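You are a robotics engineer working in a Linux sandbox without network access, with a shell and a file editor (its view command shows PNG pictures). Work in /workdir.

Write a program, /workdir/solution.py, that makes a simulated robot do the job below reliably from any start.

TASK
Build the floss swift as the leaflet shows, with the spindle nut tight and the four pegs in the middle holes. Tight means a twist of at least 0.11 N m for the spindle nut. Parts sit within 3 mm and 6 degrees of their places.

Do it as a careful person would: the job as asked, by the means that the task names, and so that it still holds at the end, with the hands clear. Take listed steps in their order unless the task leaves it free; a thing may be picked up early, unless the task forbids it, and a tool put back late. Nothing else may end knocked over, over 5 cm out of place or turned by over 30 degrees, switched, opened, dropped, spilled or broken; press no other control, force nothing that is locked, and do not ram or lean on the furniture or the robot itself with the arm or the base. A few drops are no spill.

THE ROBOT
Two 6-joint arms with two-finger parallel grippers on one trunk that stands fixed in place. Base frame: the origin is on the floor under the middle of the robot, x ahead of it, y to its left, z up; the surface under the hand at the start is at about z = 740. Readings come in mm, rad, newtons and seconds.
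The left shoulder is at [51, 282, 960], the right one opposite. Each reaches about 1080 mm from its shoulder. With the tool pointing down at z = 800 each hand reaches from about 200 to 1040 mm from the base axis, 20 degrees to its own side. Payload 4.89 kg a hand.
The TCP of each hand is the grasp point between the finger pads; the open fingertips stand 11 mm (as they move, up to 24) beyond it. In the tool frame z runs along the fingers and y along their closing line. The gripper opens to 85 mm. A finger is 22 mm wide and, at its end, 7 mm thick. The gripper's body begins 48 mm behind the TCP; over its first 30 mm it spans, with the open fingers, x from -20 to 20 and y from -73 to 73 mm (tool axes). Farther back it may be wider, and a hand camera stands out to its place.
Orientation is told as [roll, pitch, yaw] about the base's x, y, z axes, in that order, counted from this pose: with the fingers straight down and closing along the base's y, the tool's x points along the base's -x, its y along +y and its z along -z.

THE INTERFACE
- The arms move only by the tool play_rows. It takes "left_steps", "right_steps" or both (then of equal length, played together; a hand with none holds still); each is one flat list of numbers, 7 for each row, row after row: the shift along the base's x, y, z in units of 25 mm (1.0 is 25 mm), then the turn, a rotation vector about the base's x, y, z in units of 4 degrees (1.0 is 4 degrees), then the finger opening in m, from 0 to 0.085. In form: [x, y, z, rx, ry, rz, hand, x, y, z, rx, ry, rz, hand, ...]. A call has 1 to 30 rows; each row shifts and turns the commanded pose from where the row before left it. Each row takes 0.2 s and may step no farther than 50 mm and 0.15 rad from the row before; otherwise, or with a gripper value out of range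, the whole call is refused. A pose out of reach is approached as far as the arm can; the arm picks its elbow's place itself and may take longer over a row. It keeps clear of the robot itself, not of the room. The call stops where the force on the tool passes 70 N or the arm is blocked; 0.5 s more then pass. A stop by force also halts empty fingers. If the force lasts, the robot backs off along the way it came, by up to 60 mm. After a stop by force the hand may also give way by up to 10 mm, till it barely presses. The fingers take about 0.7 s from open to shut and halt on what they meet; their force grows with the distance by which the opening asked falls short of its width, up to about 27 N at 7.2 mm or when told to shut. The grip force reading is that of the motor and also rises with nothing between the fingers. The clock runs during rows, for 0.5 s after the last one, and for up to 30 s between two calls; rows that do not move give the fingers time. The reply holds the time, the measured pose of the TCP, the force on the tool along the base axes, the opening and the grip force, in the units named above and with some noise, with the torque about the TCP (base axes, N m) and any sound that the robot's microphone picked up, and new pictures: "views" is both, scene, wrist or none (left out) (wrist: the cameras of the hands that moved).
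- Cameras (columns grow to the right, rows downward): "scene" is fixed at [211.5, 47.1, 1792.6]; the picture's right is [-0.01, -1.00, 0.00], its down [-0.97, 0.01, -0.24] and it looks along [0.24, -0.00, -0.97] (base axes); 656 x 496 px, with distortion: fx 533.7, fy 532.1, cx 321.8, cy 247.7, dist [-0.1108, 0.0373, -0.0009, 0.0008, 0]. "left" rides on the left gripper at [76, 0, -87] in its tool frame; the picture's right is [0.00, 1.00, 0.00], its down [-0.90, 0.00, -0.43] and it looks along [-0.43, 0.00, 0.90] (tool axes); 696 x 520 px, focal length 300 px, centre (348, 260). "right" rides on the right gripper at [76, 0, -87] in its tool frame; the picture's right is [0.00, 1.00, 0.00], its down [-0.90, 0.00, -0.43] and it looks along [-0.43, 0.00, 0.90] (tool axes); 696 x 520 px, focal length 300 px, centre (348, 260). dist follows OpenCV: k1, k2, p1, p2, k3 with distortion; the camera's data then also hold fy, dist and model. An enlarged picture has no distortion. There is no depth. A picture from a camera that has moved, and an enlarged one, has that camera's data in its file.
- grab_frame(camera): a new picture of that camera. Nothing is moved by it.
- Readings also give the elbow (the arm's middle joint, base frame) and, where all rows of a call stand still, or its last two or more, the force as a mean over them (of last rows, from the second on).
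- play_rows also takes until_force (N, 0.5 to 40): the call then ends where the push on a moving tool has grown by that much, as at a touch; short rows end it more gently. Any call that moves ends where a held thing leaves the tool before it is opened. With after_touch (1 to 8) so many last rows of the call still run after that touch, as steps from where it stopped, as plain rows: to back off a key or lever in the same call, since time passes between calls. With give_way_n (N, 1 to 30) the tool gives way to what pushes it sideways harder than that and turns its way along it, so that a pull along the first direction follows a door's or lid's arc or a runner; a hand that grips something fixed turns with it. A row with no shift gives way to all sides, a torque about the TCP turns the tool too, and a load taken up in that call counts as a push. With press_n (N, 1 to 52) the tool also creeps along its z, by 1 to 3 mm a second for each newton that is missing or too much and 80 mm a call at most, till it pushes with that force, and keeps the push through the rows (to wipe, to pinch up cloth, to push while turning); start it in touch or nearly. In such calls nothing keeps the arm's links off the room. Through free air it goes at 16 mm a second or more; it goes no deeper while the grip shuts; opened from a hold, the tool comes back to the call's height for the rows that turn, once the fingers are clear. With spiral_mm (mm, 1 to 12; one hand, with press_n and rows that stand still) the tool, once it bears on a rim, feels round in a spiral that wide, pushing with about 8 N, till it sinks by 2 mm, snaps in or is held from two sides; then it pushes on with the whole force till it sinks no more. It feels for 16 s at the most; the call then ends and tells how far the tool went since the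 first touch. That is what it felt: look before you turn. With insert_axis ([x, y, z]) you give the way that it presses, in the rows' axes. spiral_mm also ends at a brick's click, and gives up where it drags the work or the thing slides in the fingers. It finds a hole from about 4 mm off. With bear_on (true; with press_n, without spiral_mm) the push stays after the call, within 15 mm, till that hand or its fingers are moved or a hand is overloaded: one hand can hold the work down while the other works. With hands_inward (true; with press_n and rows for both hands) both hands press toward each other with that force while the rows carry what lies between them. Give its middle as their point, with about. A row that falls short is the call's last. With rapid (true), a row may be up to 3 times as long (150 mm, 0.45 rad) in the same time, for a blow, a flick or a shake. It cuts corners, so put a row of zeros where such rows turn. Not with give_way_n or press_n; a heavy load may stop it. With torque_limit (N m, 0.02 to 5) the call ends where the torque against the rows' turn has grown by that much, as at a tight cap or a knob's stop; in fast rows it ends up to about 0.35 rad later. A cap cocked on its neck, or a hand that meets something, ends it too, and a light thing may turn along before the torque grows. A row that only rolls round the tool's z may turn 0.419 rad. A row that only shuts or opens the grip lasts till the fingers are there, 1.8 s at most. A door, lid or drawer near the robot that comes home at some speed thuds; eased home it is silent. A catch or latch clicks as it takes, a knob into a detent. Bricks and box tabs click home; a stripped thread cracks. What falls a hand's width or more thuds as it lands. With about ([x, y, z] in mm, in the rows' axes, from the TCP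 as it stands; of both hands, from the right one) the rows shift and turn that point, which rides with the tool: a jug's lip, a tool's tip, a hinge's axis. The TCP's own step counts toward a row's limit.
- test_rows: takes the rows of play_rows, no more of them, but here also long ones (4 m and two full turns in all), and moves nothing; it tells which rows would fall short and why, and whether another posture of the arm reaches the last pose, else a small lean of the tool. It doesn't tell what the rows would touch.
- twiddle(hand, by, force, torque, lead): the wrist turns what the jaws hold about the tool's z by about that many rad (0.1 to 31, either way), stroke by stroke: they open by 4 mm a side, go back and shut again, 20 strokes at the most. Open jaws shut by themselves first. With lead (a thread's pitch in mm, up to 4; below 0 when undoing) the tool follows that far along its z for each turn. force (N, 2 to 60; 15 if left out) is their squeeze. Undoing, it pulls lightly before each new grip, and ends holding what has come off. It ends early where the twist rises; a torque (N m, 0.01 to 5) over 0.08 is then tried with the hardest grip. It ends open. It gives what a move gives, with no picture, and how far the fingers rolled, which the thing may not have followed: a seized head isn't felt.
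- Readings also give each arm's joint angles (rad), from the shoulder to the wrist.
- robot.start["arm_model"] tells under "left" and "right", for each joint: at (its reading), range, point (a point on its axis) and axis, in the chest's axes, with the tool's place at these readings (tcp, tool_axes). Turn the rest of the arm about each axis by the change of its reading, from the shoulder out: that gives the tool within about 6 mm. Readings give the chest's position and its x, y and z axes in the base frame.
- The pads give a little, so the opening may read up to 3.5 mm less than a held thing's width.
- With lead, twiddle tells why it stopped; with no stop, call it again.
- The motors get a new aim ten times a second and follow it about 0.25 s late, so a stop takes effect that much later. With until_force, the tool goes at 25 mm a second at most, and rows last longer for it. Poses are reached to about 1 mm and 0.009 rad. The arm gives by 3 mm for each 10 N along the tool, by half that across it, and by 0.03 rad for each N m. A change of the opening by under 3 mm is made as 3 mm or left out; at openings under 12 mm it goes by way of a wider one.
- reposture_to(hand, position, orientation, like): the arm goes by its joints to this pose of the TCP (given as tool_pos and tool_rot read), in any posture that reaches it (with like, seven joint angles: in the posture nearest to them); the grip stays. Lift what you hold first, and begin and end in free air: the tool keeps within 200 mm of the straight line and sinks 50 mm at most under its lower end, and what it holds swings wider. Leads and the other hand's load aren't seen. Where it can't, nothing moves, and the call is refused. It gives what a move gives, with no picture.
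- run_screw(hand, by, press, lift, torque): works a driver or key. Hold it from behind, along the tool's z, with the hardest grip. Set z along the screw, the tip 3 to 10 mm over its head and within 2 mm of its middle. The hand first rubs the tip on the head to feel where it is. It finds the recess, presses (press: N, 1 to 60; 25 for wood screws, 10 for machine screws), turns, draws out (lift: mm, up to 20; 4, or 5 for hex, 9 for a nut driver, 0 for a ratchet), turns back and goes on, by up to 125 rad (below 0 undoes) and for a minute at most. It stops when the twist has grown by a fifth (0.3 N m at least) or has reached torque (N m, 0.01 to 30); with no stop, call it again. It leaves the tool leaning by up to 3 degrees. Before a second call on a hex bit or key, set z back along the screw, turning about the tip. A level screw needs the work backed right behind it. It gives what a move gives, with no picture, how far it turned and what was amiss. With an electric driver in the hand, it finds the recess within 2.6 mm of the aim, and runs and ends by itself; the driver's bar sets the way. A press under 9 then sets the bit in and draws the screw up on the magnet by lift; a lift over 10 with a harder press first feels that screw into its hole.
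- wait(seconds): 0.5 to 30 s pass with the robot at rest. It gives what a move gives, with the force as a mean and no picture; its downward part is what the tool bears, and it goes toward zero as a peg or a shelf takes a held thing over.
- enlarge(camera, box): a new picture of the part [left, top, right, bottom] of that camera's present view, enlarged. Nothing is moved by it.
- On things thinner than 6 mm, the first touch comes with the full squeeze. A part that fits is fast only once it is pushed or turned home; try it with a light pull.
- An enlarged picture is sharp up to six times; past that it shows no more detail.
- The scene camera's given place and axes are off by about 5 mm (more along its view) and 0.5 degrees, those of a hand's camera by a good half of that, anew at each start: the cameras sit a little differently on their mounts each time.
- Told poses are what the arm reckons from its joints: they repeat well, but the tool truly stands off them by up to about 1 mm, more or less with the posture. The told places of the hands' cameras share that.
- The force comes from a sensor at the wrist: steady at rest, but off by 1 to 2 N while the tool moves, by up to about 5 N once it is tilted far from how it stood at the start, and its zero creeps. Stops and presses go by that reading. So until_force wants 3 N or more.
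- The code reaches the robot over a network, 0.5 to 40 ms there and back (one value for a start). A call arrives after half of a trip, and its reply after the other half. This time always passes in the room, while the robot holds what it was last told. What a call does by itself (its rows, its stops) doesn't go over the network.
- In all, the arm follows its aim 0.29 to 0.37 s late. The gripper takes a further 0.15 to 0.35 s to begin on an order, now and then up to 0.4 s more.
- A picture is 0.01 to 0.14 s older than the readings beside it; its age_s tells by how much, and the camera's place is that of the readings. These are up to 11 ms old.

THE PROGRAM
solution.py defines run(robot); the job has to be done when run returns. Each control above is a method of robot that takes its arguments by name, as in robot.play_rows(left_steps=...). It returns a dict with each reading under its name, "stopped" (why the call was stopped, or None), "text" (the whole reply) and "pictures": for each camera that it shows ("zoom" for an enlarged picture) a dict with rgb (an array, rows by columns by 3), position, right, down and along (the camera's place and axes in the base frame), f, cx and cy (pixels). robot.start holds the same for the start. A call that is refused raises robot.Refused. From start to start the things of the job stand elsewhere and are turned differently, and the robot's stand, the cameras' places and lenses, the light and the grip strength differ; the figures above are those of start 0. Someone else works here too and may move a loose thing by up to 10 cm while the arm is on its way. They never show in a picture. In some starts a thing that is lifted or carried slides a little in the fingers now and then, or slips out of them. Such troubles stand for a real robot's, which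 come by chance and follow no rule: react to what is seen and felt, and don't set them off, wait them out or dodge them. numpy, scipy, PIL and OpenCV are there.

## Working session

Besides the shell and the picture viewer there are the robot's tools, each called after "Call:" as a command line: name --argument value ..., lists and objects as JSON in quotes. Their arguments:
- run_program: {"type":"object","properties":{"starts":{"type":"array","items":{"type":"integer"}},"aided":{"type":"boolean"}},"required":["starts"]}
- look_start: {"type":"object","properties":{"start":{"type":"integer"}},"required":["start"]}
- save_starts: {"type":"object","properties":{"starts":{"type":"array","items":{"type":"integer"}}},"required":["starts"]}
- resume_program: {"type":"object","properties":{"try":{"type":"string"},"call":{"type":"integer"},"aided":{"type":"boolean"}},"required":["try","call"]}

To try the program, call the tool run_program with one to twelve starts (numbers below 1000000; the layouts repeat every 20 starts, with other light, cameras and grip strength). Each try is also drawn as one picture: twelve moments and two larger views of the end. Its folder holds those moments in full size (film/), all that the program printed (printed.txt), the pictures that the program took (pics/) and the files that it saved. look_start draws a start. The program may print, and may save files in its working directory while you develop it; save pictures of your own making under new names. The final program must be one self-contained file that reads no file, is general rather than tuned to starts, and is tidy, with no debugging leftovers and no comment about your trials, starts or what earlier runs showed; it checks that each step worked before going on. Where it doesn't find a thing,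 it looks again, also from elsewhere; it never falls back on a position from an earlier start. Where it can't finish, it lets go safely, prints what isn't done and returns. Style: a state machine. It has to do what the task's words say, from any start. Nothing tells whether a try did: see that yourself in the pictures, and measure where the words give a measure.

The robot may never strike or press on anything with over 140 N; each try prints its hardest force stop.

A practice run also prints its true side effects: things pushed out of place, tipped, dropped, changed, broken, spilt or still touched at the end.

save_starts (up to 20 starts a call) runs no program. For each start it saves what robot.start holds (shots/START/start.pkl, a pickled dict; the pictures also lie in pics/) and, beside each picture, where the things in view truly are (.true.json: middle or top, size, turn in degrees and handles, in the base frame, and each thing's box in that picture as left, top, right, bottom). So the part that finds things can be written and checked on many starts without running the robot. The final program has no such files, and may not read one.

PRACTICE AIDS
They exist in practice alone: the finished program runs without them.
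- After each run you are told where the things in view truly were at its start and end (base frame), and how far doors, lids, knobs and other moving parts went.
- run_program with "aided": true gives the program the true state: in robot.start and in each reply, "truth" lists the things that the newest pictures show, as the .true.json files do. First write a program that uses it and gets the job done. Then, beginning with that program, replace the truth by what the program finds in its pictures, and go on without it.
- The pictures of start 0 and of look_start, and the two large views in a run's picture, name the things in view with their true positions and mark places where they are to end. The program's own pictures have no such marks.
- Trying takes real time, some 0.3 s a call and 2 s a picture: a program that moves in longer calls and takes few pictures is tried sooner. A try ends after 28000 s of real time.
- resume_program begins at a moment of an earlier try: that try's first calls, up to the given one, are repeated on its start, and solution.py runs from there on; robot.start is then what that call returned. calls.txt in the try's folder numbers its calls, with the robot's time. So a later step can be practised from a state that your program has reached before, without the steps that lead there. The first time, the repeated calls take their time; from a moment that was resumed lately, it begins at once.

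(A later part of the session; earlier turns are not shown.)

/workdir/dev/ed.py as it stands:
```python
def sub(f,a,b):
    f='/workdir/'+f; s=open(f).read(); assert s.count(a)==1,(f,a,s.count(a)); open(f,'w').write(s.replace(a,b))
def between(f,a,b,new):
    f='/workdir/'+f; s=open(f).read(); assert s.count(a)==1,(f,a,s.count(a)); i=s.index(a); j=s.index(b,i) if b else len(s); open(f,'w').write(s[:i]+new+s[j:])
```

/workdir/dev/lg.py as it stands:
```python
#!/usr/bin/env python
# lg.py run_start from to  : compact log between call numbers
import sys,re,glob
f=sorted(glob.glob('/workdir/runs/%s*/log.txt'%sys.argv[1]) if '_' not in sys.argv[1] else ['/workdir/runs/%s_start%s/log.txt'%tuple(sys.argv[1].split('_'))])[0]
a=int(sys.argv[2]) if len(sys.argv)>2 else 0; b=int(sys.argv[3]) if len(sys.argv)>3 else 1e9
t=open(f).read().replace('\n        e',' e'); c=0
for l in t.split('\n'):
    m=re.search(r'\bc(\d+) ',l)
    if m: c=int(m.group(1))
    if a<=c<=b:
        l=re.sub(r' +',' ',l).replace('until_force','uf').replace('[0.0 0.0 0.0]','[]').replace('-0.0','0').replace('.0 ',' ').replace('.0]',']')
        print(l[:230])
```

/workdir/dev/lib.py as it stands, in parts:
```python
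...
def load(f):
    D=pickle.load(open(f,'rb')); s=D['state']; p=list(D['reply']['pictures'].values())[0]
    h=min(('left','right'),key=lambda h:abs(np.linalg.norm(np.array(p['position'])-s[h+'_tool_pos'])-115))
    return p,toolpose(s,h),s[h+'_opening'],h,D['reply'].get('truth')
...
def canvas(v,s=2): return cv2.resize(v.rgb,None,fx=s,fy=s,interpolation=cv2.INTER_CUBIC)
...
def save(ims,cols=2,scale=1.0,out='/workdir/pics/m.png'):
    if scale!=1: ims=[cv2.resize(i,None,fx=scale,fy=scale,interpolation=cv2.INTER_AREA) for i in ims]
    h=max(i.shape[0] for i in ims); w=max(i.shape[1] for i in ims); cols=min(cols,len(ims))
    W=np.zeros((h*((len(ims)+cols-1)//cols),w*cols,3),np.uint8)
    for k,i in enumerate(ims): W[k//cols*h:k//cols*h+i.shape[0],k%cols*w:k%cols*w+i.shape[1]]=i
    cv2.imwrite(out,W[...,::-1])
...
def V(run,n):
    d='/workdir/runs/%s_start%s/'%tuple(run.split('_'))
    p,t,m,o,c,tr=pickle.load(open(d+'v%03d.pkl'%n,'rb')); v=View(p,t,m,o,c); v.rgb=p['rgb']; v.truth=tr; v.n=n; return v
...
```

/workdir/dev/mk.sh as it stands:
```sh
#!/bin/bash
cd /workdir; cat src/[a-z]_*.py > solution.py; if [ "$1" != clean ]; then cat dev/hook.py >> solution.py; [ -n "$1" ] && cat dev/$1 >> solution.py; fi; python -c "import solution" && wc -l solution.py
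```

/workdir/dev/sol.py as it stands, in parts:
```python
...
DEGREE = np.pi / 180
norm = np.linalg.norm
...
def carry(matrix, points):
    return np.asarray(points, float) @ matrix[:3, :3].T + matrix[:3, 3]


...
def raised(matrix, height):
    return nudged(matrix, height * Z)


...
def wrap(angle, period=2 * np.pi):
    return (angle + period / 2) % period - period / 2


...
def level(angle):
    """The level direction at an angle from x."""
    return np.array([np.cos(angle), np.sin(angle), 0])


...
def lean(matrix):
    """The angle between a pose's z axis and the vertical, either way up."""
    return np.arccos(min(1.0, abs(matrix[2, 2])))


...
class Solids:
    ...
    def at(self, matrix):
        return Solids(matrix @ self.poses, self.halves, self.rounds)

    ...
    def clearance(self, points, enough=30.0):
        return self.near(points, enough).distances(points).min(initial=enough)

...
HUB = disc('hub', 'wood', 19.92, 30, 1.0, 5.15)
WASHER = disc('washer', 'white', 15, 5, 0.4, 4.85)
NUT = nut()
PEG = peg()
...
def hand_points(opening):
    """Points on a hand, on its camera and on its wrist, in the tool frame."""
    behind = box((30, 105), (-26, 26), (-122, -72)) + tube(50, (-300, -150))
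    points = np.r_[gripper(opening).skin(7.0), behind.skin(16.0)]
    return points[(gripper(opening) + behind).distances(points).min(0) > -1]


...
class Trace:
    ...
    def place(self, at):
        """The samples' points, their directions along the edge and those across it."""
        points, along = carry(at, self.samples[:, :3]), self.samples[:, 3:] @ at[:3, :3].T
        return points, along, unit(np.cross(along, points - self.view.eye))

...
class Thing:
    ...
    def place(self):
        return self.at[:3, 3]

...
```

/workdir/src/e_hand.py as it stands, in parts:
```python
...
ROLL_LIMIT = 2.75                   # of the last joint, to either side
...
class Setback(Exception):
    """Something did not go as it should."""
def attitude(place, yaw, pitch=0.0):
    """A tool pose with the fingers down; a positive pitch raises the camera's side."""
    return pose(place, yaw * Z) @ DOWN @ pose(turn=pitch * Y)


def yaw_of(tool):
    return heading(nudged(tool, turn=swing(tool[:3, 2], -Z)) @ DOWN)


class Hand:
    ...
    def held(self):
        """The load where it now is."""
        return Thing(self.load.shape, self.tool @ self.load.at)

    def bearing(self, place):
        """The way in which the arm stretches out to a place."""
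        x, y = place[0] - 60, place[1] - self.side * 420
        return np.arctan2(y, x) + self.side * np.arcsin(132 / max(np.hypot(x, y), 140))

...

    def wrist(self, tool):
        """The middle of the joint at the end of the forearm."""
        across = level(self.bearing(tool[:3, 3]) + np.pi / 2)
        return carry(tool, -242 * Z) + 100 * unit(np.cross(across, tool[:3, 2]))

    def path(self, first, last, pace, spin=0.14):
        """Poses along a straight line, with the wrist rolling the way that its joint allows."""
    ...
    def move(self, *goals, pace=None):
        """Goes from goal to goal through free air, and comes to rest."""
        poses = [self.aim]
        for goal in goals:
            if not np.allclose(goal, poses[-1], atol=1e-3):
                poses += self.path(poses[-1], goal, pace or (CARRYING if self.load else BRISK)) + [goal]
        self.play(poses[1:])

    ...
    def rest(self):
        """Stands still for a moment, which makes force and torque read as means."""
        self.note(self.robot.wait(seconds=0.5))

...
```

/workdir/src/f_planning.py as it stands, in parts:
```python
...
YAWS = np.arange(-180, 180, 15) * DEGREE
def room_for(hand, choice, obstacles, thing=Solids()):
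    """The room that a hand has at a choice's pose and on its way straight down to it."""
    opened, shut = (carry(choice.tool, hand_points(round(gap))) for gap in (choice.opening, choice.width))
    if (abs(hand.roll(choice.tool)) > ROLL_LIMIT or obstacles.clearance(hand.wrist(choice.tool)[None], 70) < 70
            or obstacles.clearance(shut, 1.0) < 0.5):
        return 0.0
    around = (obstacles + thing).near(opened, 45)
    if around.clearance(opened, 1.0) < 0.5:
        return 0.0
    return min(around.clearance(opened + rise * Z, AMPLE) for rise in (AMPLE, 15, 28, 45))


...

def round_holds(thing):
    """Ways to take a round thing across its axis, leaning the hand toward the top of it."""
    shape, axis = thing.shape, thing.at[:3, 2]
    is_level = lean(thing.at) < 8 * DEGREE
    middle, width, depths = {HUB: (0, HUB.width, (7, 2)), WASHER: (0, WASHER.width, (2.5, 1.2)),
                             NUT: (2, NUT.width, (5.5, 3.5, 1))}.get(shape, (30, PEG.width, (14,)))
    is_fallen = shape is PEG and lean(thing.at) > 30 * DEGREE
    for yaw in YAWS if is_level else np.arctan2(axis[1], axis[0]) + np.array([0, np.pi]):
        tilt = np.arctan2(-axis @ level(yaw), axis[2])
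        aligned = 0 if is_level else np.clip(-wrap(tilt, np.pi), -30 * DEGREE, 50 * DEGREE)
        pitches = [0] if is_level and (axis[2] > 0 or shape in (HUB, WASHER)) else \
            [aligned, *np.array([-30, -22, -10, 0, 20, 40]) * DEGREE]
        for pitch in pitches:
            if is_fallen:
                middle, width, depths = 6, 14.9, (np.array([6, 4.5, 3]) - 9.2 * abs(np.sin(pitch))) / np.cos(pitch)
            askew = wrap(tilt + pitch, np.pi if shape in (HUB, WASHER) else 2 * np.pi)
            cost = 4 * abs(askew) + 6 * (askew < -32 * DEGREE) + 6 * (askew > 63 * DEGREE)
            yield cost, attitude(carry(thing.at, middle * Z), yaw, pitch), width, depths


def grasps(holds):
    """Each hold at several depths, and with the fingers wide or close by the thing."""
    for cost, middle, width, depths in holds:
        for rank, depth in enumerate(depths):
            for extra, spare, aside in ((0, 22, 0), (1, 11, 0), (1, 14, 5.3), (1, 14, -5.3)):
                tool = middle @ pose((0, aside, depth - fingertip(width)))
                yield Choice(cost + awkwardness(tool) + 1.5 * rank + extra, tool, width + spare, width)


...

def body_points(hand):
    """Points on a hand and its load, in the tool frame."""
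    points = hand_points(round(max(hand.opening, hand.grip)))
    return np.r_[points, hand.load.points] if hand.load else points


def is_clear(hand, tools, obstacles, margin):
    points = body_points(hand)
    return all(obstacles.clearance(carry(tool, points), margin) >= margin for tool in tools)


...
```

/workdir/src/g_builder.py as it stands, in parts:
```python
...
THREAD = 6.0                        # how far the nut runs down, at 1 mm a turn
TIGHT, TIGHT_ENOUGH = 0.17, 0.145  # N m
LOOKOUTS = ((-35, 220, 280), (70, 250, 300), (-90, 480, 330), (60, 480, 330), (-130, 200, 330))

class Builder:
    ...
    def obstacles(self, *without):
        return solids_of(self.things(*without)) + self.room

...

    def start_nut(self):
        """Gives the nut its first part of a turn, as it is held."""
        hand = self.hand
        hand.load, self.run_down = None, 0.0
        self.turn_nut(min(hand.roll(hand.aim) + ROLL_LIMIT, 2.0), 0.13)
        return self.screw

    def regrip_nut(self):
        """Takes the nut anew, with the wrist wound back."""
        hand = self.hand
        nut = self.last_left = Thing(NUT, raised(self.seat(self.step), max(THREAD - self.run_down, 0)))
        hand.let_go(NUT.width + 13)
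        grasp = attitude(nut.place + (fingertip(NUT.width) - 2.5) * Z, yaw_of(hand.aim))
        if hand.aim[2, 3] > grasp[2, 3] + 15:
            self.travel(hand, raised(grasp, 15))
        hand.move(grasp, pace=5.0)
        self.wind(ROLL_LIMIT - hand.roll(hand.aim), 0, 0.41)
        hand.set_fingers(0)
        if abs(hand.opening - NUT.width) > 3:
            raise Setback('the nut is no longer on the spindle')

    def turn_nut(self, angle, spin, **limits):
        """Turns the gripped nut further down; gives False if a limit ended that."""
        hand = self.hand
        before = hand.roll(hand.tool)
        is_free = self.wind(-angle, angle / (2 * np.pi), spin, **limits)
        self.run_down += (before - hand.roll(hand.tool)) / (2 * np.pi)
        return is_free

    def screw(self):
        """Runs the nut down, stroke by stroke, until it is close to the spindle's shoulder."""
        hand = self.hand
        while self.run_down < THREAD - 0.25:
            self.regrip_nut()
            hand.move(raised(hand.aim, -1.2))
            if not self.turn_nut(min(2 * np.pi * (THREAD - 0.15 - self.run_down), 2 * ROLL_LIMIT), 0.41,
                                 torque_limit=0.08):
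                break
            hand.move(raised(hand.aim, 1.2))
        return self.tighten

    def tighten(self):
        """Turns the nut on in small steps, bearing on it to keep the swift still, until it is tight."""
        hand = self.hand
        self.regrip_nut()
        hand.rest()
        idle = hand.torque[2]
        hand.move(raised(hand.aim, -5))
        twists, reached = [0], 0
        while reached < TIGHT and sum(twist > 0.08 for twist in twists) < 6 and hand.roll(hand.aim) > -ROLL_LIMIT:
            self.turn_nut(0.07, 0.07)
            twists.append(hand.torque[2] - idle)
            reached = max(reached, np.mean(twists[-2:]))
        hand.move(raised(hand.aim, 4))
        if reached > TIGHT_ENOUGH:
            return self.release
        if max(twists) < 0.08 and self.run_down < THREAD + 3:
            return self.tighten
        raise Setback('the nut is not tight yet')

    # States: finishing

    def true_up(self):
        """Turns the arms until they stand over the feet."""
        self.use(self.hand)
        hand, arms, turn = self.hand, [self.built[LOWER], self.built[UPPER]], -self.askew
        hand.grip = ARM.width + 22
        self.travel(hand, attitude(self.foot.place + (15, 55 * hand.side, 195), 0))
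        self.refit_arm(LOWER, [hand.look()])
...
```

```bash
cd /workdir; cat dev/lib.py; ls runs/034_start18/v0[45]*
```

```text
import sys,glob,pickle,time,json,os
import numpy as np, cv2
np.set_printoptions(precision=2,suppress=True,linewidth=200)
src=''.join(open(f).read() for f in sorted(glob.glob('/workdir/src/[a-z]_*.py')))
open('/workdir/dev/sol.py','w').write(src)
sys.path.insert(0,'/workdir/dev')
import sol
from sol import *
R0=np.diag([-1.,1,-1,1])
def toolpose(s,h):
    m=np.eye(4); m[:3,:3]=Rotation.from_euler('xyz',s[h+'_tool_rot']).as_matrix(); m=m@R0; m[:3,3]=s[h+'_tool_pos']; return m
def load(f):
    D=pickle.load(open(f,'rb')); s=D['state']; p=list(D['reply']['pictures'].values())[0]
    h=min(('left','right'),key=lambda h:abs(np.linalg.norm(np.array(p['position'])-s[h+'_tool_pos'])-115))
    return p,toolpose(s,h),s[h+'_opening'],h,D['reply'].get('truth')
def one(pat): return sorted(glob.glob(pat))[0]
def view_of(f,mounts=None):
    p,t,o,h,tr=load(f); v=View(p,t,mounts[h] if mounts else CAMERA_MOUNT,o); v.rgb=p['rgb']; v.h=h; v.truth=tr; return v
def canvas(v,s=2): return cv2.resize(v.rgb,None,fx=s,fy=s,interpolation=cv2.INTER_CUBIC)
def draw(im,v,shape,at,others=Solids(),s=2,col=None):
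    t=Trace(v,shape,at,others,0.8)
    if len(t.samples)<1: return im
    t.scan(at,0.5); P,g,tr=t.match(at,0.25)
    for q,w in zip(v.project(P),tr):
        cv2.circle(im,tuple(np.round(((q+.5)*s-.5)*16).astype(int)),20,col or ((0,255,0) if w>.3 else (255,0,0)),-1,cv2.LINE_AA,4)
    return im
def save(ims,cols=2,scale=1.0,out='/workdir/pics/m.png'):
    if scale!=1: ims=[cv2.resize(i,None,fx=scale,fy=scale,interpolation=cv2.INTER_AREA) for i in ims]
    h=max(i.shape[0] for i in ims); w=max(i.shape[1] for i in ims); cols=min(cols,len(ims))
    W=np.zeros((h*((len(ims)+cols-1)//cols),w*cols,3),np.uint8)
    for k,i in enumerate(ims): W[k//cols*h:k//cols*h+i.shape[0],k%cols*w:k%cols*w+i.shape[1]]=i
    cv2.imwrite(out,W[...,::-1])
def six(m): return np.r_[m[:3,3],np.degrees(Rotation.from_matrix(m[:3,:3]).as_rotvec())]
RUNS=sorted(glob.glob('/workdir/runs/01[34]_start1*'))
def V(run,n):
    d='/workdir/runs/%s_start%s/'%tuple(run.split('_'))
    p,t,m,o,c,tr=pickle.load(open(d+'v%03d.pkl'%n,'rb')); v=View(p,t,m,o,c); v.rgb=p['rgb']; v.truth=tr; v.n=n; return v
SHAPES={s.name:s for s in vars(sol).values() if isinstance(s,Shape)}
def M(run,n):
    d='/workdir/runs/%s_start%s/'%tuple(run.split('_'))
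    ids,name,starts,reach,slack,o,tries,axes,at=pickle.load(open(d+'m%03d.pkl'%n,'rb'))
    return dict(views=[V(run,i) for i in ids],shape=SHAPES[name],starts=starts,reach=reach,slack=slack,others=Solids(*o),tries=tries,axes=axes),at
def show(run,n,s=1):
    k,at=M(run,n); return [draw(canvas(v,s),v,k['shape'],at,k['others'],s) for v in k['views']]
runs/034_start18/v040.pkl
runs/034_start18/v043.pkl
runs/034_start18/v047.pkl
runs/034_start18/v056.pkl
runs/034_start18/v057.pkl
```

```bash
cd /workdir/dev; python - <<'EOF'
from lib import *
save([canvas(V('034_18',n),1) for n in (11,43,47,56)],2)
EOF
cd ..; dev/lg.py 034_18 0 41 | grep -v "^ m" | tail -22 | cut -c1-150; sed -n '46,54p' runs/034_start18/calls.txt
```

```text
 c22 t27.7 l n1 [481.4 345.4 773.8] [0.3 0.2 0] F [-0.1 0.5 1.2] Tz 0.01 o 40 g 39.1 e [0.3 0.4 -0.4] [0.3 0 -0.1]
 c23 t29.4 l n5 [481.2 345.2 798.1] [0 0.4 0] F [0 0.7 -0.7] Tz 01 o 40 g 38.8 e [0.1 0.2 -1.1] [0 0.2 -0.1]
ALIGN (cross foot) c23 t29 wall 49
 choice ('cost 0 room 5.0', '[486.3 149 774.5]', 'yaw 0 pitch 0 open 53') 0.03s
 c25 t33.5 l n17 [486.8 110.8 868.1] [0.2 0.3 0] F [-0.8 1 -0.8] Tz 03 o 40 g 38.7 e [0.4 -0.2 -1.7] [-0.1 0.3 0]
 choice ('cost -0.1 room 4.9', '[487.3 149.9 775.6]', 'yaw 0 pitch 3 open 53') 0.02s
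 c29 t36 l n7 [487 150.4 862.8] [0.7 3.6 0] F [-0.4 0.1 -0.6] Tz 01 o 40 g 38.9 e [-0.3 0.5 -0.1] [0.4 -0.1 0]
 c30 t37 l n2 [487.2 149.4 863] [0.7 3.5 0] F [-0.6 0.7 -0.5] Tz 0.01 o 40 g 38.4 e [-0.4 0.1 0] [0.4 -0.2 0]
 c31 t38.1 l n2 [487.7 150.5 863.1] [0.7 3.5 0] F [-0.5 0.2 0] Tz 0.00 o 40 g 38.3 e [0 0.9 0.2] [0.4 -0.2 0]
 c32 t39.2 l n2 [487.5 150.4 863.2] [0.7 3.5 0] F [-0.3 0.4 -0.6] Tz 0.01 o 40 g 38 e [0.1 1.3 0.3] [0.4 -0.2 0]
 c33 t40.2 l n2 [487 149.7 863.3] [0.7 3.5 0] F [-0.1 1.2 -0.9] Tz 0.01 o 40 g 38.8 e [-0.2 1 0.6] [0.4 -0.2 0]
 c34 t41.3 l n2 [486.9 149.1 862.7] [0.7 3.5 0] F [-0.9 1 -0.8] Tz 02 o 40 g 38.5 e [-0.5 0.3 0.2] [0.4 -0.2 0]
 c35 t42.4 l n2 [487.5 149.4 862.9] [0.7 3.5 0] F [-0.6 0.3 -0.5] Tz 0.00 o 40 g 38.9 e [-0.1 0.2 0.2] [0.4 -0.2 0]
 c36 t43.4 l n2 [487.3 150 863.1] [0.7 3.5 0] F [-0.1 0.1 -0.2] Tz 01 o 40 g 38.8 e [-0.1 0.6 0.4] [0.4 -0.2 0]
THREAD (cross foot) c36 t43 wall 71
 c37 t50.1 l n30 [487.1 150 776] [0.7 3.6 0] F [-0.4 0.5 -0.4] Tz 0.01 o 40 g 38.7 uf e [-0.3 0.6 0.8] [0.4 -0.1 0]
RELEASE (cross foot) c37 t50 wall 81
 c38 t51.4 l n1 [487.1 150.1 776.1] [0.4 3.5 0] F [0 0.6 0.7] Tz 0.01 o 53.3 g 0 e [-0.3 0.7 0.9] [0.1 -0.2 0]
 c39 t53.4 l n7 [486.8 150.1 868.3] [0.4 3.5 0] F [-0.3 0.6 0.3] Tz 01 o 53.3 g 0 e [-0.3 0 -0.4] []
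CHOOSE (hub) c40 t53 wall 86
 c41 t56.6 l n12 [365.1 579.6 1039.6] [-0.2 -0.1 -0.2] F [-0.3 0 -0.1] Tz 0.00 o 53.3 g 0 e [0.6 -0.3 -0.4] [-0.2 -0.1 -0.2]
APPROACH (hub) c41 t57 wall 88
46 63.3 s play_rows
47 63.3 s enlarge
48 64.2 s test_rows
49 64.2 s test_rows
50 65.7 s play_rows
51 68.0 s play_rows
52 69.0 s wait
53 71.5 s play_rows
54 74.4 s play_rows
```

View /workdir/pics/m.png

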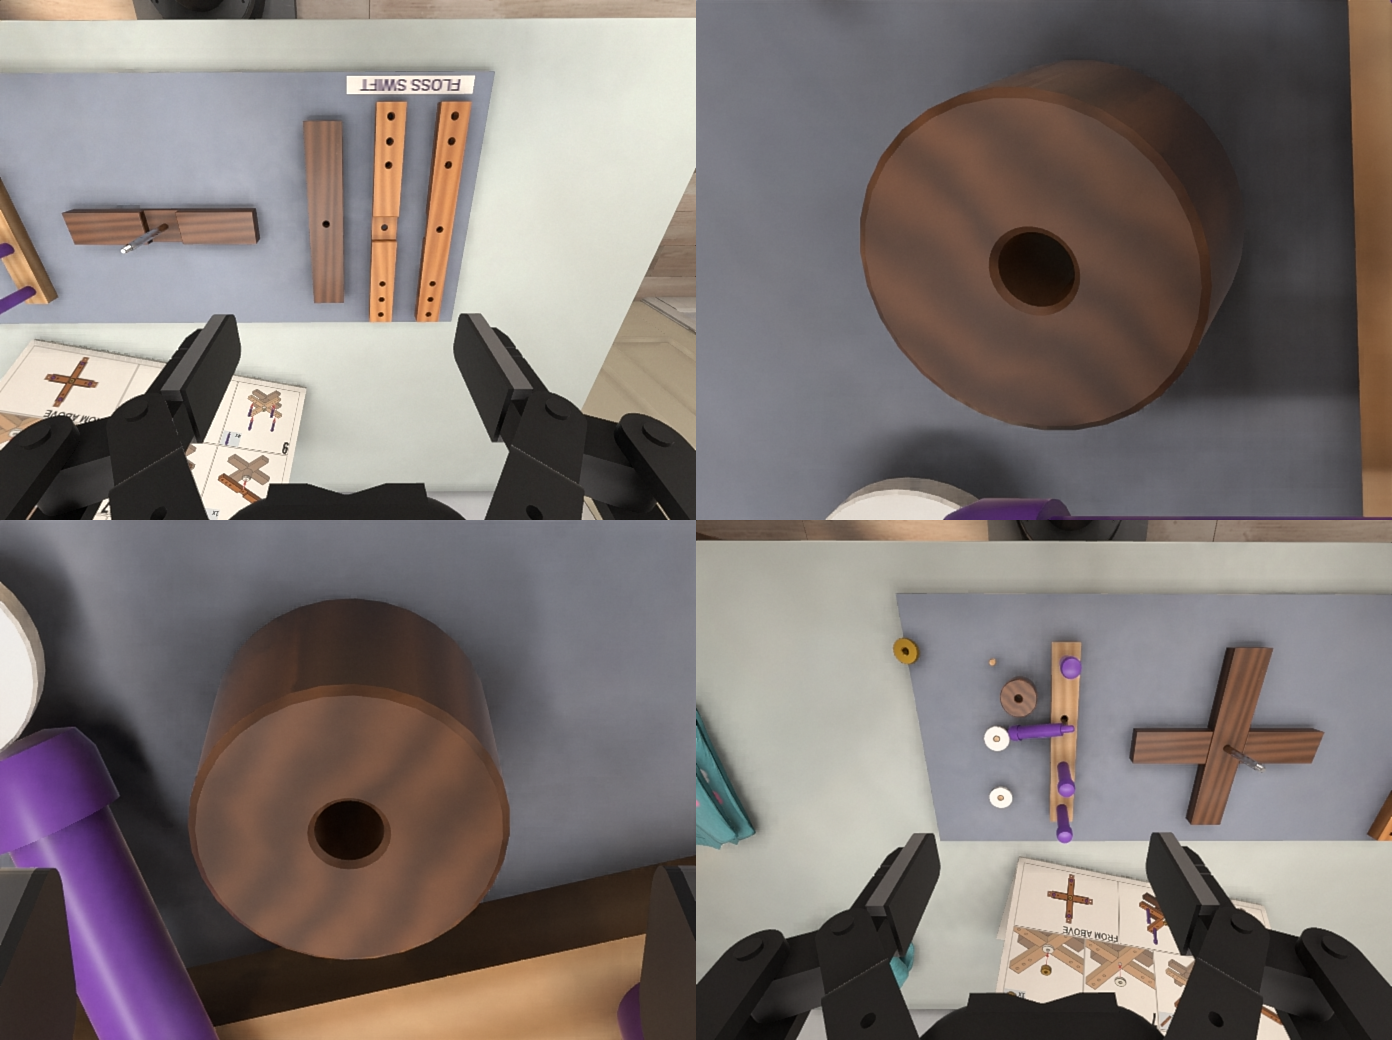

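```bash
cd /workdir; python - <<'EOF'
import sys; sys.path.insert(0,'dev')
from ed import *
# swept hand
between('src/f_planning.py', "def body_points(hand):", "def is_clear(", '''def body_points(hand):
    """Points on a hand and its load, in the tool frame; empty fingers may have any opening."""
    if hand.load:
        return np.r_[hand_points(round(hand.opening)), hand.load.points]
    return np.unique(np.concatenate([hand_points(opening) for opening in (0, 30, 60, 85)]), axis=0)


''')
sub('src/f_planning.py', '''    if (abs(hand.roll(choice.tool)) > ROLL_LIMIT or obstacles.clearance(hand.wrist(choice.tool)[None], 70) < 70
            or obstacles.clearance(shut, 1.0) < 0.5):
''', '''    if (hand.is_cramped(choice.tool) or obstacles.clearance(hand.wrist(choice.tool)[None], 70) < 70
            or obstacles.clearance(shut, 1.0) < 0.5):
''')
between('src/e_hand.py', "    def bearing(self, place):", "    def wrist(self, tool):", '''    def stretch(self, place):
        """The level way to a place from the axis on which the arm swings."""
        return place[:2] - (60, self.side * 420)

    def bearing(self, place):
        """The way in which the arm stretches out to a place."""
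        x, y = self.stretch(place)
        return np.arctan2(y, x) + self.side * np.arcsin(132 / max(np.hypot(x, y), 140))

    def roll(self, tool):
        return wrap(yaw_of(tool) - self.bearing(tool[:3, 3]))

    def is_cramped(self, tool):
        """Whether the wrist would have to roll too far or come too near the shoulder."""
        return abs(self.roll(tool)) > ROLL_LIMIT or norm(self.stretch(carry(tool, -242 * Z))) < 275

''')
between('src/f_planning.py', "def round_holds(thing):", "def grasps(holds):", '''def round_holds(thing):
    """Ways to take a round thing across its axis, at best with the hand along that, from its top."""
    shape, axis = thing.shape, thing.at[:3, 2]
    is_level, is_two_sided = lean(thing.at) < 8 * DEGREE, shape in (HUB, WASHER)
    middle, width, depths = {HUB: (0, HUB.width, (7, 2)), WASHER: (0, WASHER.width, (2.5, 1.2, -0.3)),
                             NUT: (2, NUT.width, (5.5, 3.5, 1))}.get(shape, (30, PEG.width, (14,)))
    for yaw in YAWS if is_level else np.arctan2(axis[1], axis[0]) + np.array([0, np.pi]):
        tilt = np.arctan2(-axis @ level(yaw), axis[2])
        if is_level and (axis[2] > 0 or is_two_sided):
            pitches = np.array([0, 12, 22, -15]) * DEGREE
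        else:
            pitches = np.r_[np.clip(-wrap(tilt, np.pi) / DEGREE, -30, 50), -30, -22, -10, 0, 20, 40] * DEGREE
        for pitch in pitches:
            if shape is PEG and lean(thing.at) > 30 * DEGREE:
                middle, width, depths = 6, 14.9, (np.array([6, 4.5, 3]) - 9.2 * abs(np.sin(pitch))) / np.cos(pitch)
            askew = wrap(tilt + pitch, np.pi if is_two_sided else 2 * np.pi)
            cost = 4 * abs(askew) + 6 * (askew < -32 * DEGREE) + 6 * (askew > 63 * DEGREE)
            yield cost + 3 * (is_level and pitch != 0), attitude(carry(thing.at, middle * Z), yaw, pitch), width, depths


''')
between('src/g_builder.py', "    def start_nut(self):", "    def regrip_nut(self):", '''    def start_nut(self):
        """Gives the nut its first part of a turn, as it is held."""
        hand = self.hand
        hand.load, self.run_down = None, 0.0
        hand.move(raised(hand.aim, -3))
        self.turn_nut(min(hand.roll(hand.aim) + ROLL_LIMIT, 2.0), 0.13)
        hand.move(raised(hand.aim, 3))
        return self.screw

''')
between('src/g_builder.py', "    def screw(self):", "    # States: finishing", '''    def screw(self):
        """Runs the nut down, stroke by stroke, until it is close to the spindle's shoulder."""
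        hand, is_free = self.hand, True
        while is_free and self.run_down < THREAD - 0.25:
            self.regrip_nut()
            hand.move(raised(hand.aim, -BEARING))
            is_free = self.turn_nut(min(2 * np.pi * (THREAD - 0.15 - self.run_down), 2 * ROLL_LIMIT), 0.41,
                                    torque_limit=0.12)
            hand.move(raised(hand.aim, BEARING * is_free))
        return self.tighten

    def twist_nut(self):
        """Turns the nut on in small steps until it is tight or the pads slip; gives the twist reached."""
        hand = self.hand
        self.regrip_nut()
        hand.rest()
        idle, twists, reached = hand.torque[2], [0], 0
        hand.move(raised(hand.aim, -BEARING))
        while reached < TIGHT and sum(twist > SNUG for twist in twists) < 8 and hand.roll(hand.aim) > -ROLL_LIMIT:
            self.turn_nut(0.07, 0.07)
            twists.append(hand.torque[2] - idle)
            reached = max(reached, np.mean(twists[-2:]))
        hand.move(raised(hand.aim, BEARING - 1))
        return reached

    def tighten(self):
        """Twists the nut tight; where weak pads keep slipping, a smaller margin has to do."""
        needs = list(TIGHT_ENOUGH)
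        while needs and self.run_down < THREAD + 3:
            reached = self.twist_nut()
            if reached > SNUG and reached > needs.pop(0):
                return self.release
        raise Setback('the nut does not come tight')

''')
sub('src/g_builder.py', "TIGHT, TIGHT_ENOUGH = 0.17, 0.145  # N m\n", '''BEARING = 4.5                       # how far the hand pushes down on the nut to keep the swift still
SNUG, TIGHT, TIGHT_ENOUGH = 0.1, 0.2, (0.175, 0.16, 0.135)      # N m
''')
EOF
dev/mk.sh
```

```text
1716 solution.py
```

Call:
run_program --starts '[19,18,12,14,0,1,3,5]' --aided true

```text
start 19: the program ran to its end; ended at 976 s after 824 calls; force stops 0; side effects: swift peg1 is still touched; picture: runs/036_start19/film.png
truly, at the start (base frame, mm): cross foot middle [395.0, 245.0, 758.0], turned 0.0 degrees; wooden hub middle [528.0, -234.0, 764.0], turned 87.0 degrees; nylon washer middle [390.0, -225.0, 760.0], turned -90.0 degrees; nylon washer middle [470.0, -225.0, 760.0], turned -90.0 degrees; swift arm middle [403.0, 315.0, 757.0], turned 0.0 degrees; swift arm middle [403.0, 380.0, 757.0], turned 0.0 degrees; swift peg middle [305.0, -145.0, 790.0], turned -90.0 degrees; swift peg middle [365.0, -145.0, 790.0], turned -90.0 degrees; swift peg middle [425.0, -145.0, 790.0], turned -90.0 degrees; swift peg middle [485.0, -145.0, 790.0], turned -90.0 degrees; spindle nut middle [244.0, -234.0, 756.0], turned 17.0 degrees; spindle foot middle [400.0, 50.0, 791.0], turned -90.0 degrees; swift leaflet middle [734.0, 3.0, 873.0], turned -108.0 degrees; floss swift board middle [395.0, 50.0, 752.0], turned -90.0 degrees; teal t-shirt middle [815.0, -506.0, 768.0], its own corners (two of the hem, then the upper outer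 ends) [[752.0, -488.0, 742.0], [781.0, -575.0, 742.0], [811.0, -602.0, 741.0], [771.0, -423.0, 741.0]], the middle of its top edge [915.0, -527.0, 742.0], 20% lying open
truly, at the end (base frame, mm): cross foot middle [403.0, 50.0, 758.0], turned -2.0 degrees; wooden hub middle [403.0, 50.0, 782.0], turned 85.0 degrees; nylon washer middle [404.0, 50.0, 820.0], turned -104.0 degrees; swift arm middle [404.0, 50.0, 810.0], turned 87.0 degrees; swift arm middle [404.0, 50.0, 810.0], turned -4.0 degrees; swift peg middle [117.0, -44.0, 147.0], turned -122.0 degrees; swift peg middle [306.0, 57.0, 843.0], turned -4.0 degrees; swift peg middle [502.0, 44.0, 843.0], turned -2.0 degrees; swift peg middle [410.0, 148.0, 843.0], turned -52.0 degrees; spindle nut middle [404.0, 50.0, 831.0], turned 19.0 degrees; spindle foot middle [404.0, 50.0, 791.0], turned -91.0 degrees; floss swift board middle [395.0, 50.0, 752.0], turned -90.0 degrees; folded teal t-shirt middle [440.0, -675.0, 771.0], turned -89.0 degrees; folded teal t-shirt middle [450.0, -670.0, 750.0], turned -91.0 degrees
third peg: the arm is not where it was expected
third peg: the peg had to be moved to make room for the fingers
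third peg: the peg had to be moved to make room for the fingers
third peg: the peg had to be moved to make room for the fingers
third peg: the peg had to be moved to make room for the fingers
third peg: the peg sat badly in the fingers and was put down
fourth peg: the part is nowhere to be seen
fourth peg: the part is nowhere to be seen
fourth peg: the part is nowhere to be seen
fourth peg: the part is nowhere to be seen
fourth peg: the part is nowhere to be seen
fourth peg: the part is nowhere to be seen
fourth peg: the part is nowhere to be seen
fourth peg: the part is nowhere to be seen
fourth peg: the part is nowhere to be seen
fourth peg: the part is nowhere to be seen
Not done: fourth peg

start 18: the program ran to its end; ended at 879 s after 745 calls; force stops 0; side effects: none; picture: runs/036_start18/film.png
truly, at the start (base frame, mm): cross foot middle [445.0, 345.0, 758.0], turned 0.0 degrees; wooden hub middle [390.0, -96.0, 764.0], turned 95.0 degrees; nylon washer middle [440.0, -125.0, 760.0], turned -90.0 degrees; nylon washer middle [520.0, -125.0, 760.0], turned -90.0 degrees; swift arm middle [453.0, 415.0, 757.0], turned 0.0 degrees; swift arm middle [453.0, 480.0, 757.0], turned 0.0 degrees; swift peg middle [355.0, -45.0, 790.0], turned -90.0 degrees; swift peg middle [415.0, -45.0, 790.0], turned -90.0 degrees; swift peg middle [475.0, -45.0, 790.0], turned -90.0 degrees; swift peg middle [535.0, -45.0, 790.0], turned -90.0 degrees; spindle nut middle [344.0, -215.0, 756.0], turned 0.0 degrees; spindle foot middle [450.0, 150.0, 791.0], turned -90.0 degrees; floss swift board middle [445.0, 150.0, 752.0], turned -90.0 degrees; swift leaflet middle [778.0, 74.0, 873.0], turned -104.0 degrees
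truly, at the end (base frame, mm): cross foot middle [451.0, 152.0, 758.0], turned -5.0 degrees; wooden hub middle [451.0, 152.0, 782.0], turned 20.0 degrees; nylon washer middle [451.0, 152.0, 820.0], turned -63.0 degrees; swift arm middle [451.0, 152.0, 810.0], turned 94.0 degrees; swift arm middle [451.0, 152.0, 810.0], turned 4.0 degrees; swift peg middle [503.0, 433.0, 758.0], turned 177.0 degrees; swift peg middle [317.0, 225.0, 758.0], turned 113.0 degrees; swift peg middle [353.0, 154.0, 852.0], turned -165.0 degrees; swift peg middle [369.0, 356.0, 758.0], turned 105.0 degrees; spindle nut middle [451.0, 152.0, 831.0], turned -5.0 degrees; folded teal t-shirt middle [490.0, -575.0, 771.0], turned -89.0 degrees; folded teal t-shirt middle [500.0, -571.0, 750.0], turned -91.0 degrees
lower arm: the arm sat badly in the fingers and was put down
fourth peg: the arm is not where it was expected
first peg: the peg does not go into its hole
second peg: the peg had to be moved to make room for the fingers
second peg: the peg had to be moved to make room for the fingers
second peg: the peg had to be moved to make room for the fingers
second peg: the peg had to be moved to make room for the fingers
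second peg: the peg had to be moved to make room for the fingers
second peg: the peg had to be moved to make room for the fingers
second peg: the peg had to be moved to make room for the fingers
second peg: the peg had to be moved to make room for the fingers
second peg: the peg had to be moved to make room for the fingers
second peg: the peg sat badly in the fingers and was put down
Not done: second peg, third peg, fourth peg

start 12: the program ran to its end; ended at 573 s after 481 calls; force stops 0; side effects: none; picture: runs/036_start12/film.png
truly, at the start (base frame, mm): cross foot middle [445.0, 345.0, 758.0], turned 0.0 degrees; wooden hub middle [624.0, -117.0, 755.0], turned 128.0 degrees; nylon washer middle [440.0, -125.0, 760.0], turned -90.0 degrees; nylon washer middle [520.0, -125.0, 760.0], turned -90.0 degrees; swift arm middle [453.0, 415.0, 757.0], turned 0.0 degrees; swift arm middle [453.0, 480.0, 757.0], turned 0.0 degrees; swift peg middle [355.0, -45.0, 790.0], turned -90.0 degrees; swift peg middle [415.0, -45.0, 790.0], turned -90.0 degrees; swift peg middle [475.0, -45.0, 790.0], turned -90.0 degrees; swift peg middle [535.0, -45.0, 790.0], turned -90.0 degrees; spindle nut middle [347.0, -161.0, 756.0], turned 90.0 degrees; swift leaflet middle [783.0, 123.0, 873.0], turned -85.0 degrees; spindle foot middle [450.0, 150.0, 791.0], turned -90.0 degrees; floss swift board middle [445.0, 150.0, 752.0], turned -90.0 degrees
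truly, at the end (base frame, mm): cross foot middle [451.0, 149.0, 758.0], turned -1.0 degrees; wooden hub middle [451.0, 149.0, 782.0], turned 127.0 degrees; nylon washer middle [451.0, 149.0, 820.0], turned -93.0 degrees; swift arm middle [451.0, 149.0, 810.0], turned 89.0 degrees; swift arm middle [451.0, 149.0, 810.0], turned -1.0 degrees; swift peg middle [353.0, 151.0, 843.0], turned -1.0 degrees; swift peg middle [452.0, 248.0, 843.0], turned -81.0 degrees; swift peg middle [449.0, 51.0, 843.0], turned -91.0 degrees; swift peg middle [549.0, 148.0, 843.0], turned 0.0 degrees; spindle nut middle [451.0, 149.0, 831.0], turned 74.0 degrees; folded teal t-shirt middle [490.0, -575.0, 771.0], turned -89.0 degrees; folded teal t-shirt middle [500.0, -571.0, 750.0], turned -91.0 degrees
upper arm: the arm is not where it was expected
The floss swift is built.

start 14: the program ran to its end; ended at 518 s after 444 calls; force stops 0; side effects: none; picture: runs/036_start14/film.png
truly, at the start (base frame, mm): cross foot middle [595.0, 295.0, 758.0], turned 0.0 degrees; wooden hub middle [456.0, -244.0, 764.0], turned -4.0 degrees; nylon washer middle [590.0, -175.0, 760.0], turned -90.0 degrees; nylon washer middle [670.0, -175.0, 760.0], turned -90.0 degrees; swift arm middle [603.0, 515.0, 748.0], turned 5.0 degrees; swift arm middle [603.0, 430.0, 757.0], turned 0.0 degrees; swift peg middle [505.0, -95.0, 790.0], turned -90.0 degrees; swift peg middle [565.0, -95.0, 790.0], turned -90.0 degrees; swift peg middle [625.0, -95.0, 790.0], turned -90.0 degrees; swift peg middle [685.0, -95.0, 790.0], turned -90.0 degrees; spindle nut middle [524.0, -167.0, 756.0], turned 18.0 degrees; spindle foot middle [600.0, 100.0, 791.0], turned -90.0 degrees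; floss swift board middle [595.0, 100.0, 752.0], turned -90.0 degrees
truly, at the end (base frame, mm): cross foot middle [600.0, 100.0, 758.0], turned -4.0 degrees; wooden hub middle [601.0, 100.0, 782.0], turned -8.0 degrees; nylon washer middle [600.0, 100.0, 820.0], turned -94.0 degrees; swift arm middle [600.0, 100.0, 810.0], turned 87.0 degrees; swift arm middle [600.0, 100.0, 810.0], turned -3.0 degrees; swift peg middle [503.0, 106.0, 843.0], turned -3.0 degrees; swift peg middle [606.0, 198.0, 843.0], turned -93.0 degrees; swift peg middle [595.0, 3.0, 843.0], turned -93.0 degrees; swift peg middle [698.0, 95.0, 843.0], turned -3.0 degrees; spindle nut middle [600.0, 100.0, 831.0], turned 29.0 degrees; folded teal t-shirt middle [640.0, -625.0, 771.0], turned -89.0 degrees; folded teal t-shirt middle [650.0, -621.0, 750.0], turned -91.0 degrees
The floss swift is built.

start 0: the program ran to its end; ended at 551 s after 456 calls; force stops 0; side effects: none; picture: runs/036_start0/film.png
truly, at the start (base frame, mm): cross foot middle [495.0, 295.0, 758.0], turned 0.0 degrees; wooden hub middle [538.0, -267.0, 764.0], turned -32.0 degrees; nylon washer middle [490.0, -175.0, 760.0], turned -90.0 degrees; nylon washer middle [570.0, -175.0, 760.0], turned -90.0 degrees; swift arm middle [503.0, 365.0, 757.0], turned 0.0 degrees; swift arm middle [503.0, 430.0, 757.0], turned 0.0 degrees; swift peg middle [405.0, -95.0, 790.0], turned -90.0 degrees; swift peg middle [465.0, -95.0, 790.0], turned -90.0 degrees; swift peg middle [525.0, -95.0, 790.0], turned -90.0 degrees; swift peg middle [585.0, -95.0, 790.0], turned -90.0 degrees; spindle nut middle [391.0, -141.0, 756.0], turned -129.0 degrees; teal t-shirt middle [915.0, -456.0, 768.0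], its own corners (two of the hem, then the upper outer ends) [[852.0, -438.0, 742.0], [881.0, -525.0, 742.0], [911.0, -552.0, 741.0], [871.0, -374.0, 741.0]], the middle of its top edge [1015.0, -477.0, 742.0], 20% lying open; spindle foot middle [500.0, 100.0, 791.0], turned -90.0 degrees; floss swift board middle [495.0, 100.0, 752.0], turned -90.0 degrees; swift leaflet middle [819.0, 166.0, 873.0], turned -85.0 degrees; folded teal t-shirt middle [540.0, -625.0, 771.0], turned -89.0 degrees
truly, at the end (base frame, mm): cross foot middle [501.0, 101.0, 758.0], turned -1.0 degrees; wooden hub middle [501.0, 101.0, 782.0], turned -115.0 degrees; nylon washer middle [501.0, 100.0, 820.0], turned -91.0 degrees; swift arm middle [501.0, 100.0, 810.0], turned 89.0 degrees; swift arm middle [501.0, 100.0, 810.0], turned -1.0 degrees; swift peg middle [403.0, 102.0, 843.0], turned -1.0 degrees; swift peg middle [502.0, 198.0, 843.0], turned -91.0 degrees; swift peg middle [500.0, 2.0, 843.0], turned -90.0 degrees; swift peg middle [599.0, 99.0, 843.0], turned -1.0 degrees; spindle nut middle [501.0, 101.0, 831.0], turned 170.0 degrees; folded teal t-shirt middle [540.0, -625.0, 771.0], turned -89.0 degrees; folded teal t-shirt middle [550.0, -621.0, 750.0], turned -91.0 degrees
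hub: stopped in row 11 (right hand): the held thing left the tool; the commanded pose is now the measured one
The floss swift is built.

start 1: the program ran to its end; ended at 547 s after 440 calls; force stops 0; side effects: none; picture: runs/036_start1/film.png
truly, at the start (base frame, mm): cross foot middle [495.0, 245.0, 758.0], turned 0.0 degrees; wooden hub middle [466.0, -316.0, 764.0], turned -82.0 degrees; nylon washer middle [490.0, -225.0, 760.0], turned -90.0 degrees; nylon washer middle [570.0, -225.0, 760.0], turned -90.0 degrees; swift arm middle [503.0, 315.0, 757.0], turned 0.0 degrees; swift arm middle [503.0, 380.0, 757.0], turned 0.0 degrees; swift peg middle [405.0, -145.0, 790.0], turned -90.0 degrees; swift peg middle [465.0, -145.0, 790.0], turned -90.0 degrees; swift peg middle [525.0, -145.0, 790.0], turned -90.0 degrees; swift peg middle [585.0, -145.0, 790.0], turned -90.0 degrees; spindle nut middle [391.0, -345.0, 747.0], turned 63.0 degrees; spindle foot middle [500.0, 50.0, 791.0], turned -90.0 degrees; floss swift board middle [495.0, 50.0, 752.0], turned -90.0 degrees; swift leaflet middle [815.0, 101.0, 873.0], turned -76.0 degrees; folded teal t-shirt middle [540.0, -674.0, 771.0], turned -89.0 degrees; folded teal t-shirt middle [550.0, -670.0, 750.0], turned -91.0 degrees
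truly, at the end (base frame, mm): cross foot middle [501.0, 50.0, 758.0], turned -2.0 degrees; wooden hub middle [502.0, 50.0, 782.0], turned -87.0 degrees; nylon washer middle [502.0, 50.0, 820.0], turned -91.0 degrees; swift arm middle [501.0, 50.0, 810.0], turned -92.0 degrees; swift arm middle [501.0, 50.0, 810.0], turned -2.0 degrees; swift peg middle [404.0, 53.0, 843.0], turned 172.0 degrees; swift peg middle [505.0, 148.0, 843.0], turned -92.0 degrees; swift peg middle [499.0, -48.0, 843.0], turned -91.0 degrees; swift peg middle [599.0, 46.0, 843.0], turned 9.0 degrees; spindle nut middle [501.0, 50.0, 831.0], turned 134.0 degrees; folded teal t-shirt middle [540.0, -674.0, 771.0], turned -89.0 degrees; folded teal t-shirt middle [550.0, -670.0, 750.0], turned -91.0 degrees
upper arm: stopped in row 11 (left hand): the held thing left the tool; the commanded pose is now the measured one
The floss swift is built.

start 3: the program ran to its end; ended at 617 s after 501 calls; force stops 0; side effects: none; picture: runs/036_start3/film.png
truly, at the start (base frame, mm): cross foot middle [545.0, 195.0, 758.0], turned 0.0 degrees; wooden hub middle [488.0, -390.0, 759.0], turned 83.0 degrees; nylon washer middle [540.0, -275.0, 760.0], turned -90.0 degrees; nylon washer middle [620.0, -275.0, 760.0], turned -90.0 degrees; swift arm middle [553.0, 265.0, 757.0], turned 0.0 degrees; swift arm middle [553.0, 330.0, 757.0], turned 0.0 degrees; swift peg middle [455.0, -195.0, 790.0], turned -90.0 degrees; swift peg middle [515.0, -195.0, 790.0], turned -90.0 degrees; swift peg middle [575.0, -195.0, 790.0], turned -90.0 degrees; swift peg middle [635.0, -195.0, 790.0], turned -90.0 degrees; spindle nut middle [395.0, -254.0, 756.0], turned 48.0 degrees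; spindle foot middle [550.0, 0.0, 791.0], turned -90.0 degrees; floss swift board middle [545.0, 0.0, 752.0], turned -90.0 degrees; swift leaflet middle [873.0, -26.0, 873.0], turned -106.0 degrees
truly, at the end (base frame, mm): cross foot middle [551.0, -1.0, 758.0], turned -7.0 degrees; wooden hub middle [551.0, -1.0, 782.0], turned 152.0 degrees; nylon washer middle [551.0, -1.0, 820.0], turned -96.0 degrees; swift arm middle [551.0, -1.0, 810.0], turned -95.0 degrees; swift arm middle [551.0, -1.0, 810.0], turned -5.0 degrees; swift peg middle [453.0, 7.0, 843.0], turned -5.0 degrees; swift peg middle [648.0, -10.0, 843.0], turned -5.0 degrees; swift peg middle [560.0, 97.0, 843.0], turned -96.0 degrees; swift peg middle [542.0, -98.0, 843.0], turned -47.0 degrees; spindle nut middle [551.0, -1.0, 831.0], turned 40.0 degrees; folded teal t-shirt middle [590.0, -725.0, 771.0], turned -89.0 degrees; folded teal t-shirt middle [600.0, -721.0, 750.0], turned -91.0 degrees
second peg: stopped in row 12 (right hand): the held thing left the tool; the commanded pose is now the measured one
fourth peg: the peg sat badly in the fingers and was put down
The floss swift is built.

start 5: the program ran to its end; ended at 519 s after 409 calls; force stops 0; side effects: none; picture: runs/036_start5/film.png
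truly, at the start (base frame, mm): cross foot middle [595.0, 295.0, 758.0], turned 0.0 degrees; wooden hub middle [465.0, -155.0, 764.0], turned -143.0 degrees; nylon washer middle [590.0, -175.0, 760.0], turned -90.0 degrees; nylon washer middle [670.0, -175.0, 760.0], turned -90.0 degrees; swift arm middle [603.0, 365.0, 757.0], turned 0.0 degrees; swift arm middle [603.0, 430.0, 757.0], turned 0.0 degrees; swift peg middle [505.0, -95.0, 790.0], turned -90.0 degrees; swift peg middle [565.0, -95.0, 790.0], turned -90.0 degrees; swift peg middle [625.0, -95.0, 790.0], turned -90.0 degrees; swift peg middle [685.0, -95.0, 790.0], turned -90.0 degrees; spindle nut middle [455.0, -277.0, 751.0], turned 6.0 degrees; spindle foot middle [600.0, 100.0, 791.0], turned -90.0 degrees; floss swift board middle [595.0, 100.0, 752.0], turned -90.0 degrees
truly, at the end (base frame, mm): cross foot middle [600.0, 101.0, 758.0], turned -2.0 degrees; wooden hub middle [600.0, 101.0, 782.0], turned -147.0 degrees; nylon washer middle [600.0, 101.0, 820.0], turned -92.0 degrees; swift arm middle [600.0, 101.0, 810.0], turned 88.0 degrees; swift arm middle [600.0, 101.0, 810.0], turned -1.0 degrees; swift peg middle [502.0, 103.0, 843.0], turned -2.0 degrees; swift peg middle [603.0, 199.0, 843.0], turned -92.0 degrees; swift peg middle [598.0, 2.0, 843.0], turned -92.0 degrees; swift peg middle [698.0, 98.0, 843.0], turned -1.0 degrees; spindle nut middle [600.0, 101.0, 831.0], turned 98.0 degrees; folded teal t-shirt middle [640.0, -625.0, 771.0], turned -89.0 degrees; folded teal t-shirt middle [650.0, -621.0, 750.0], turned -91.0 degrees
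The floss swift is built.
```

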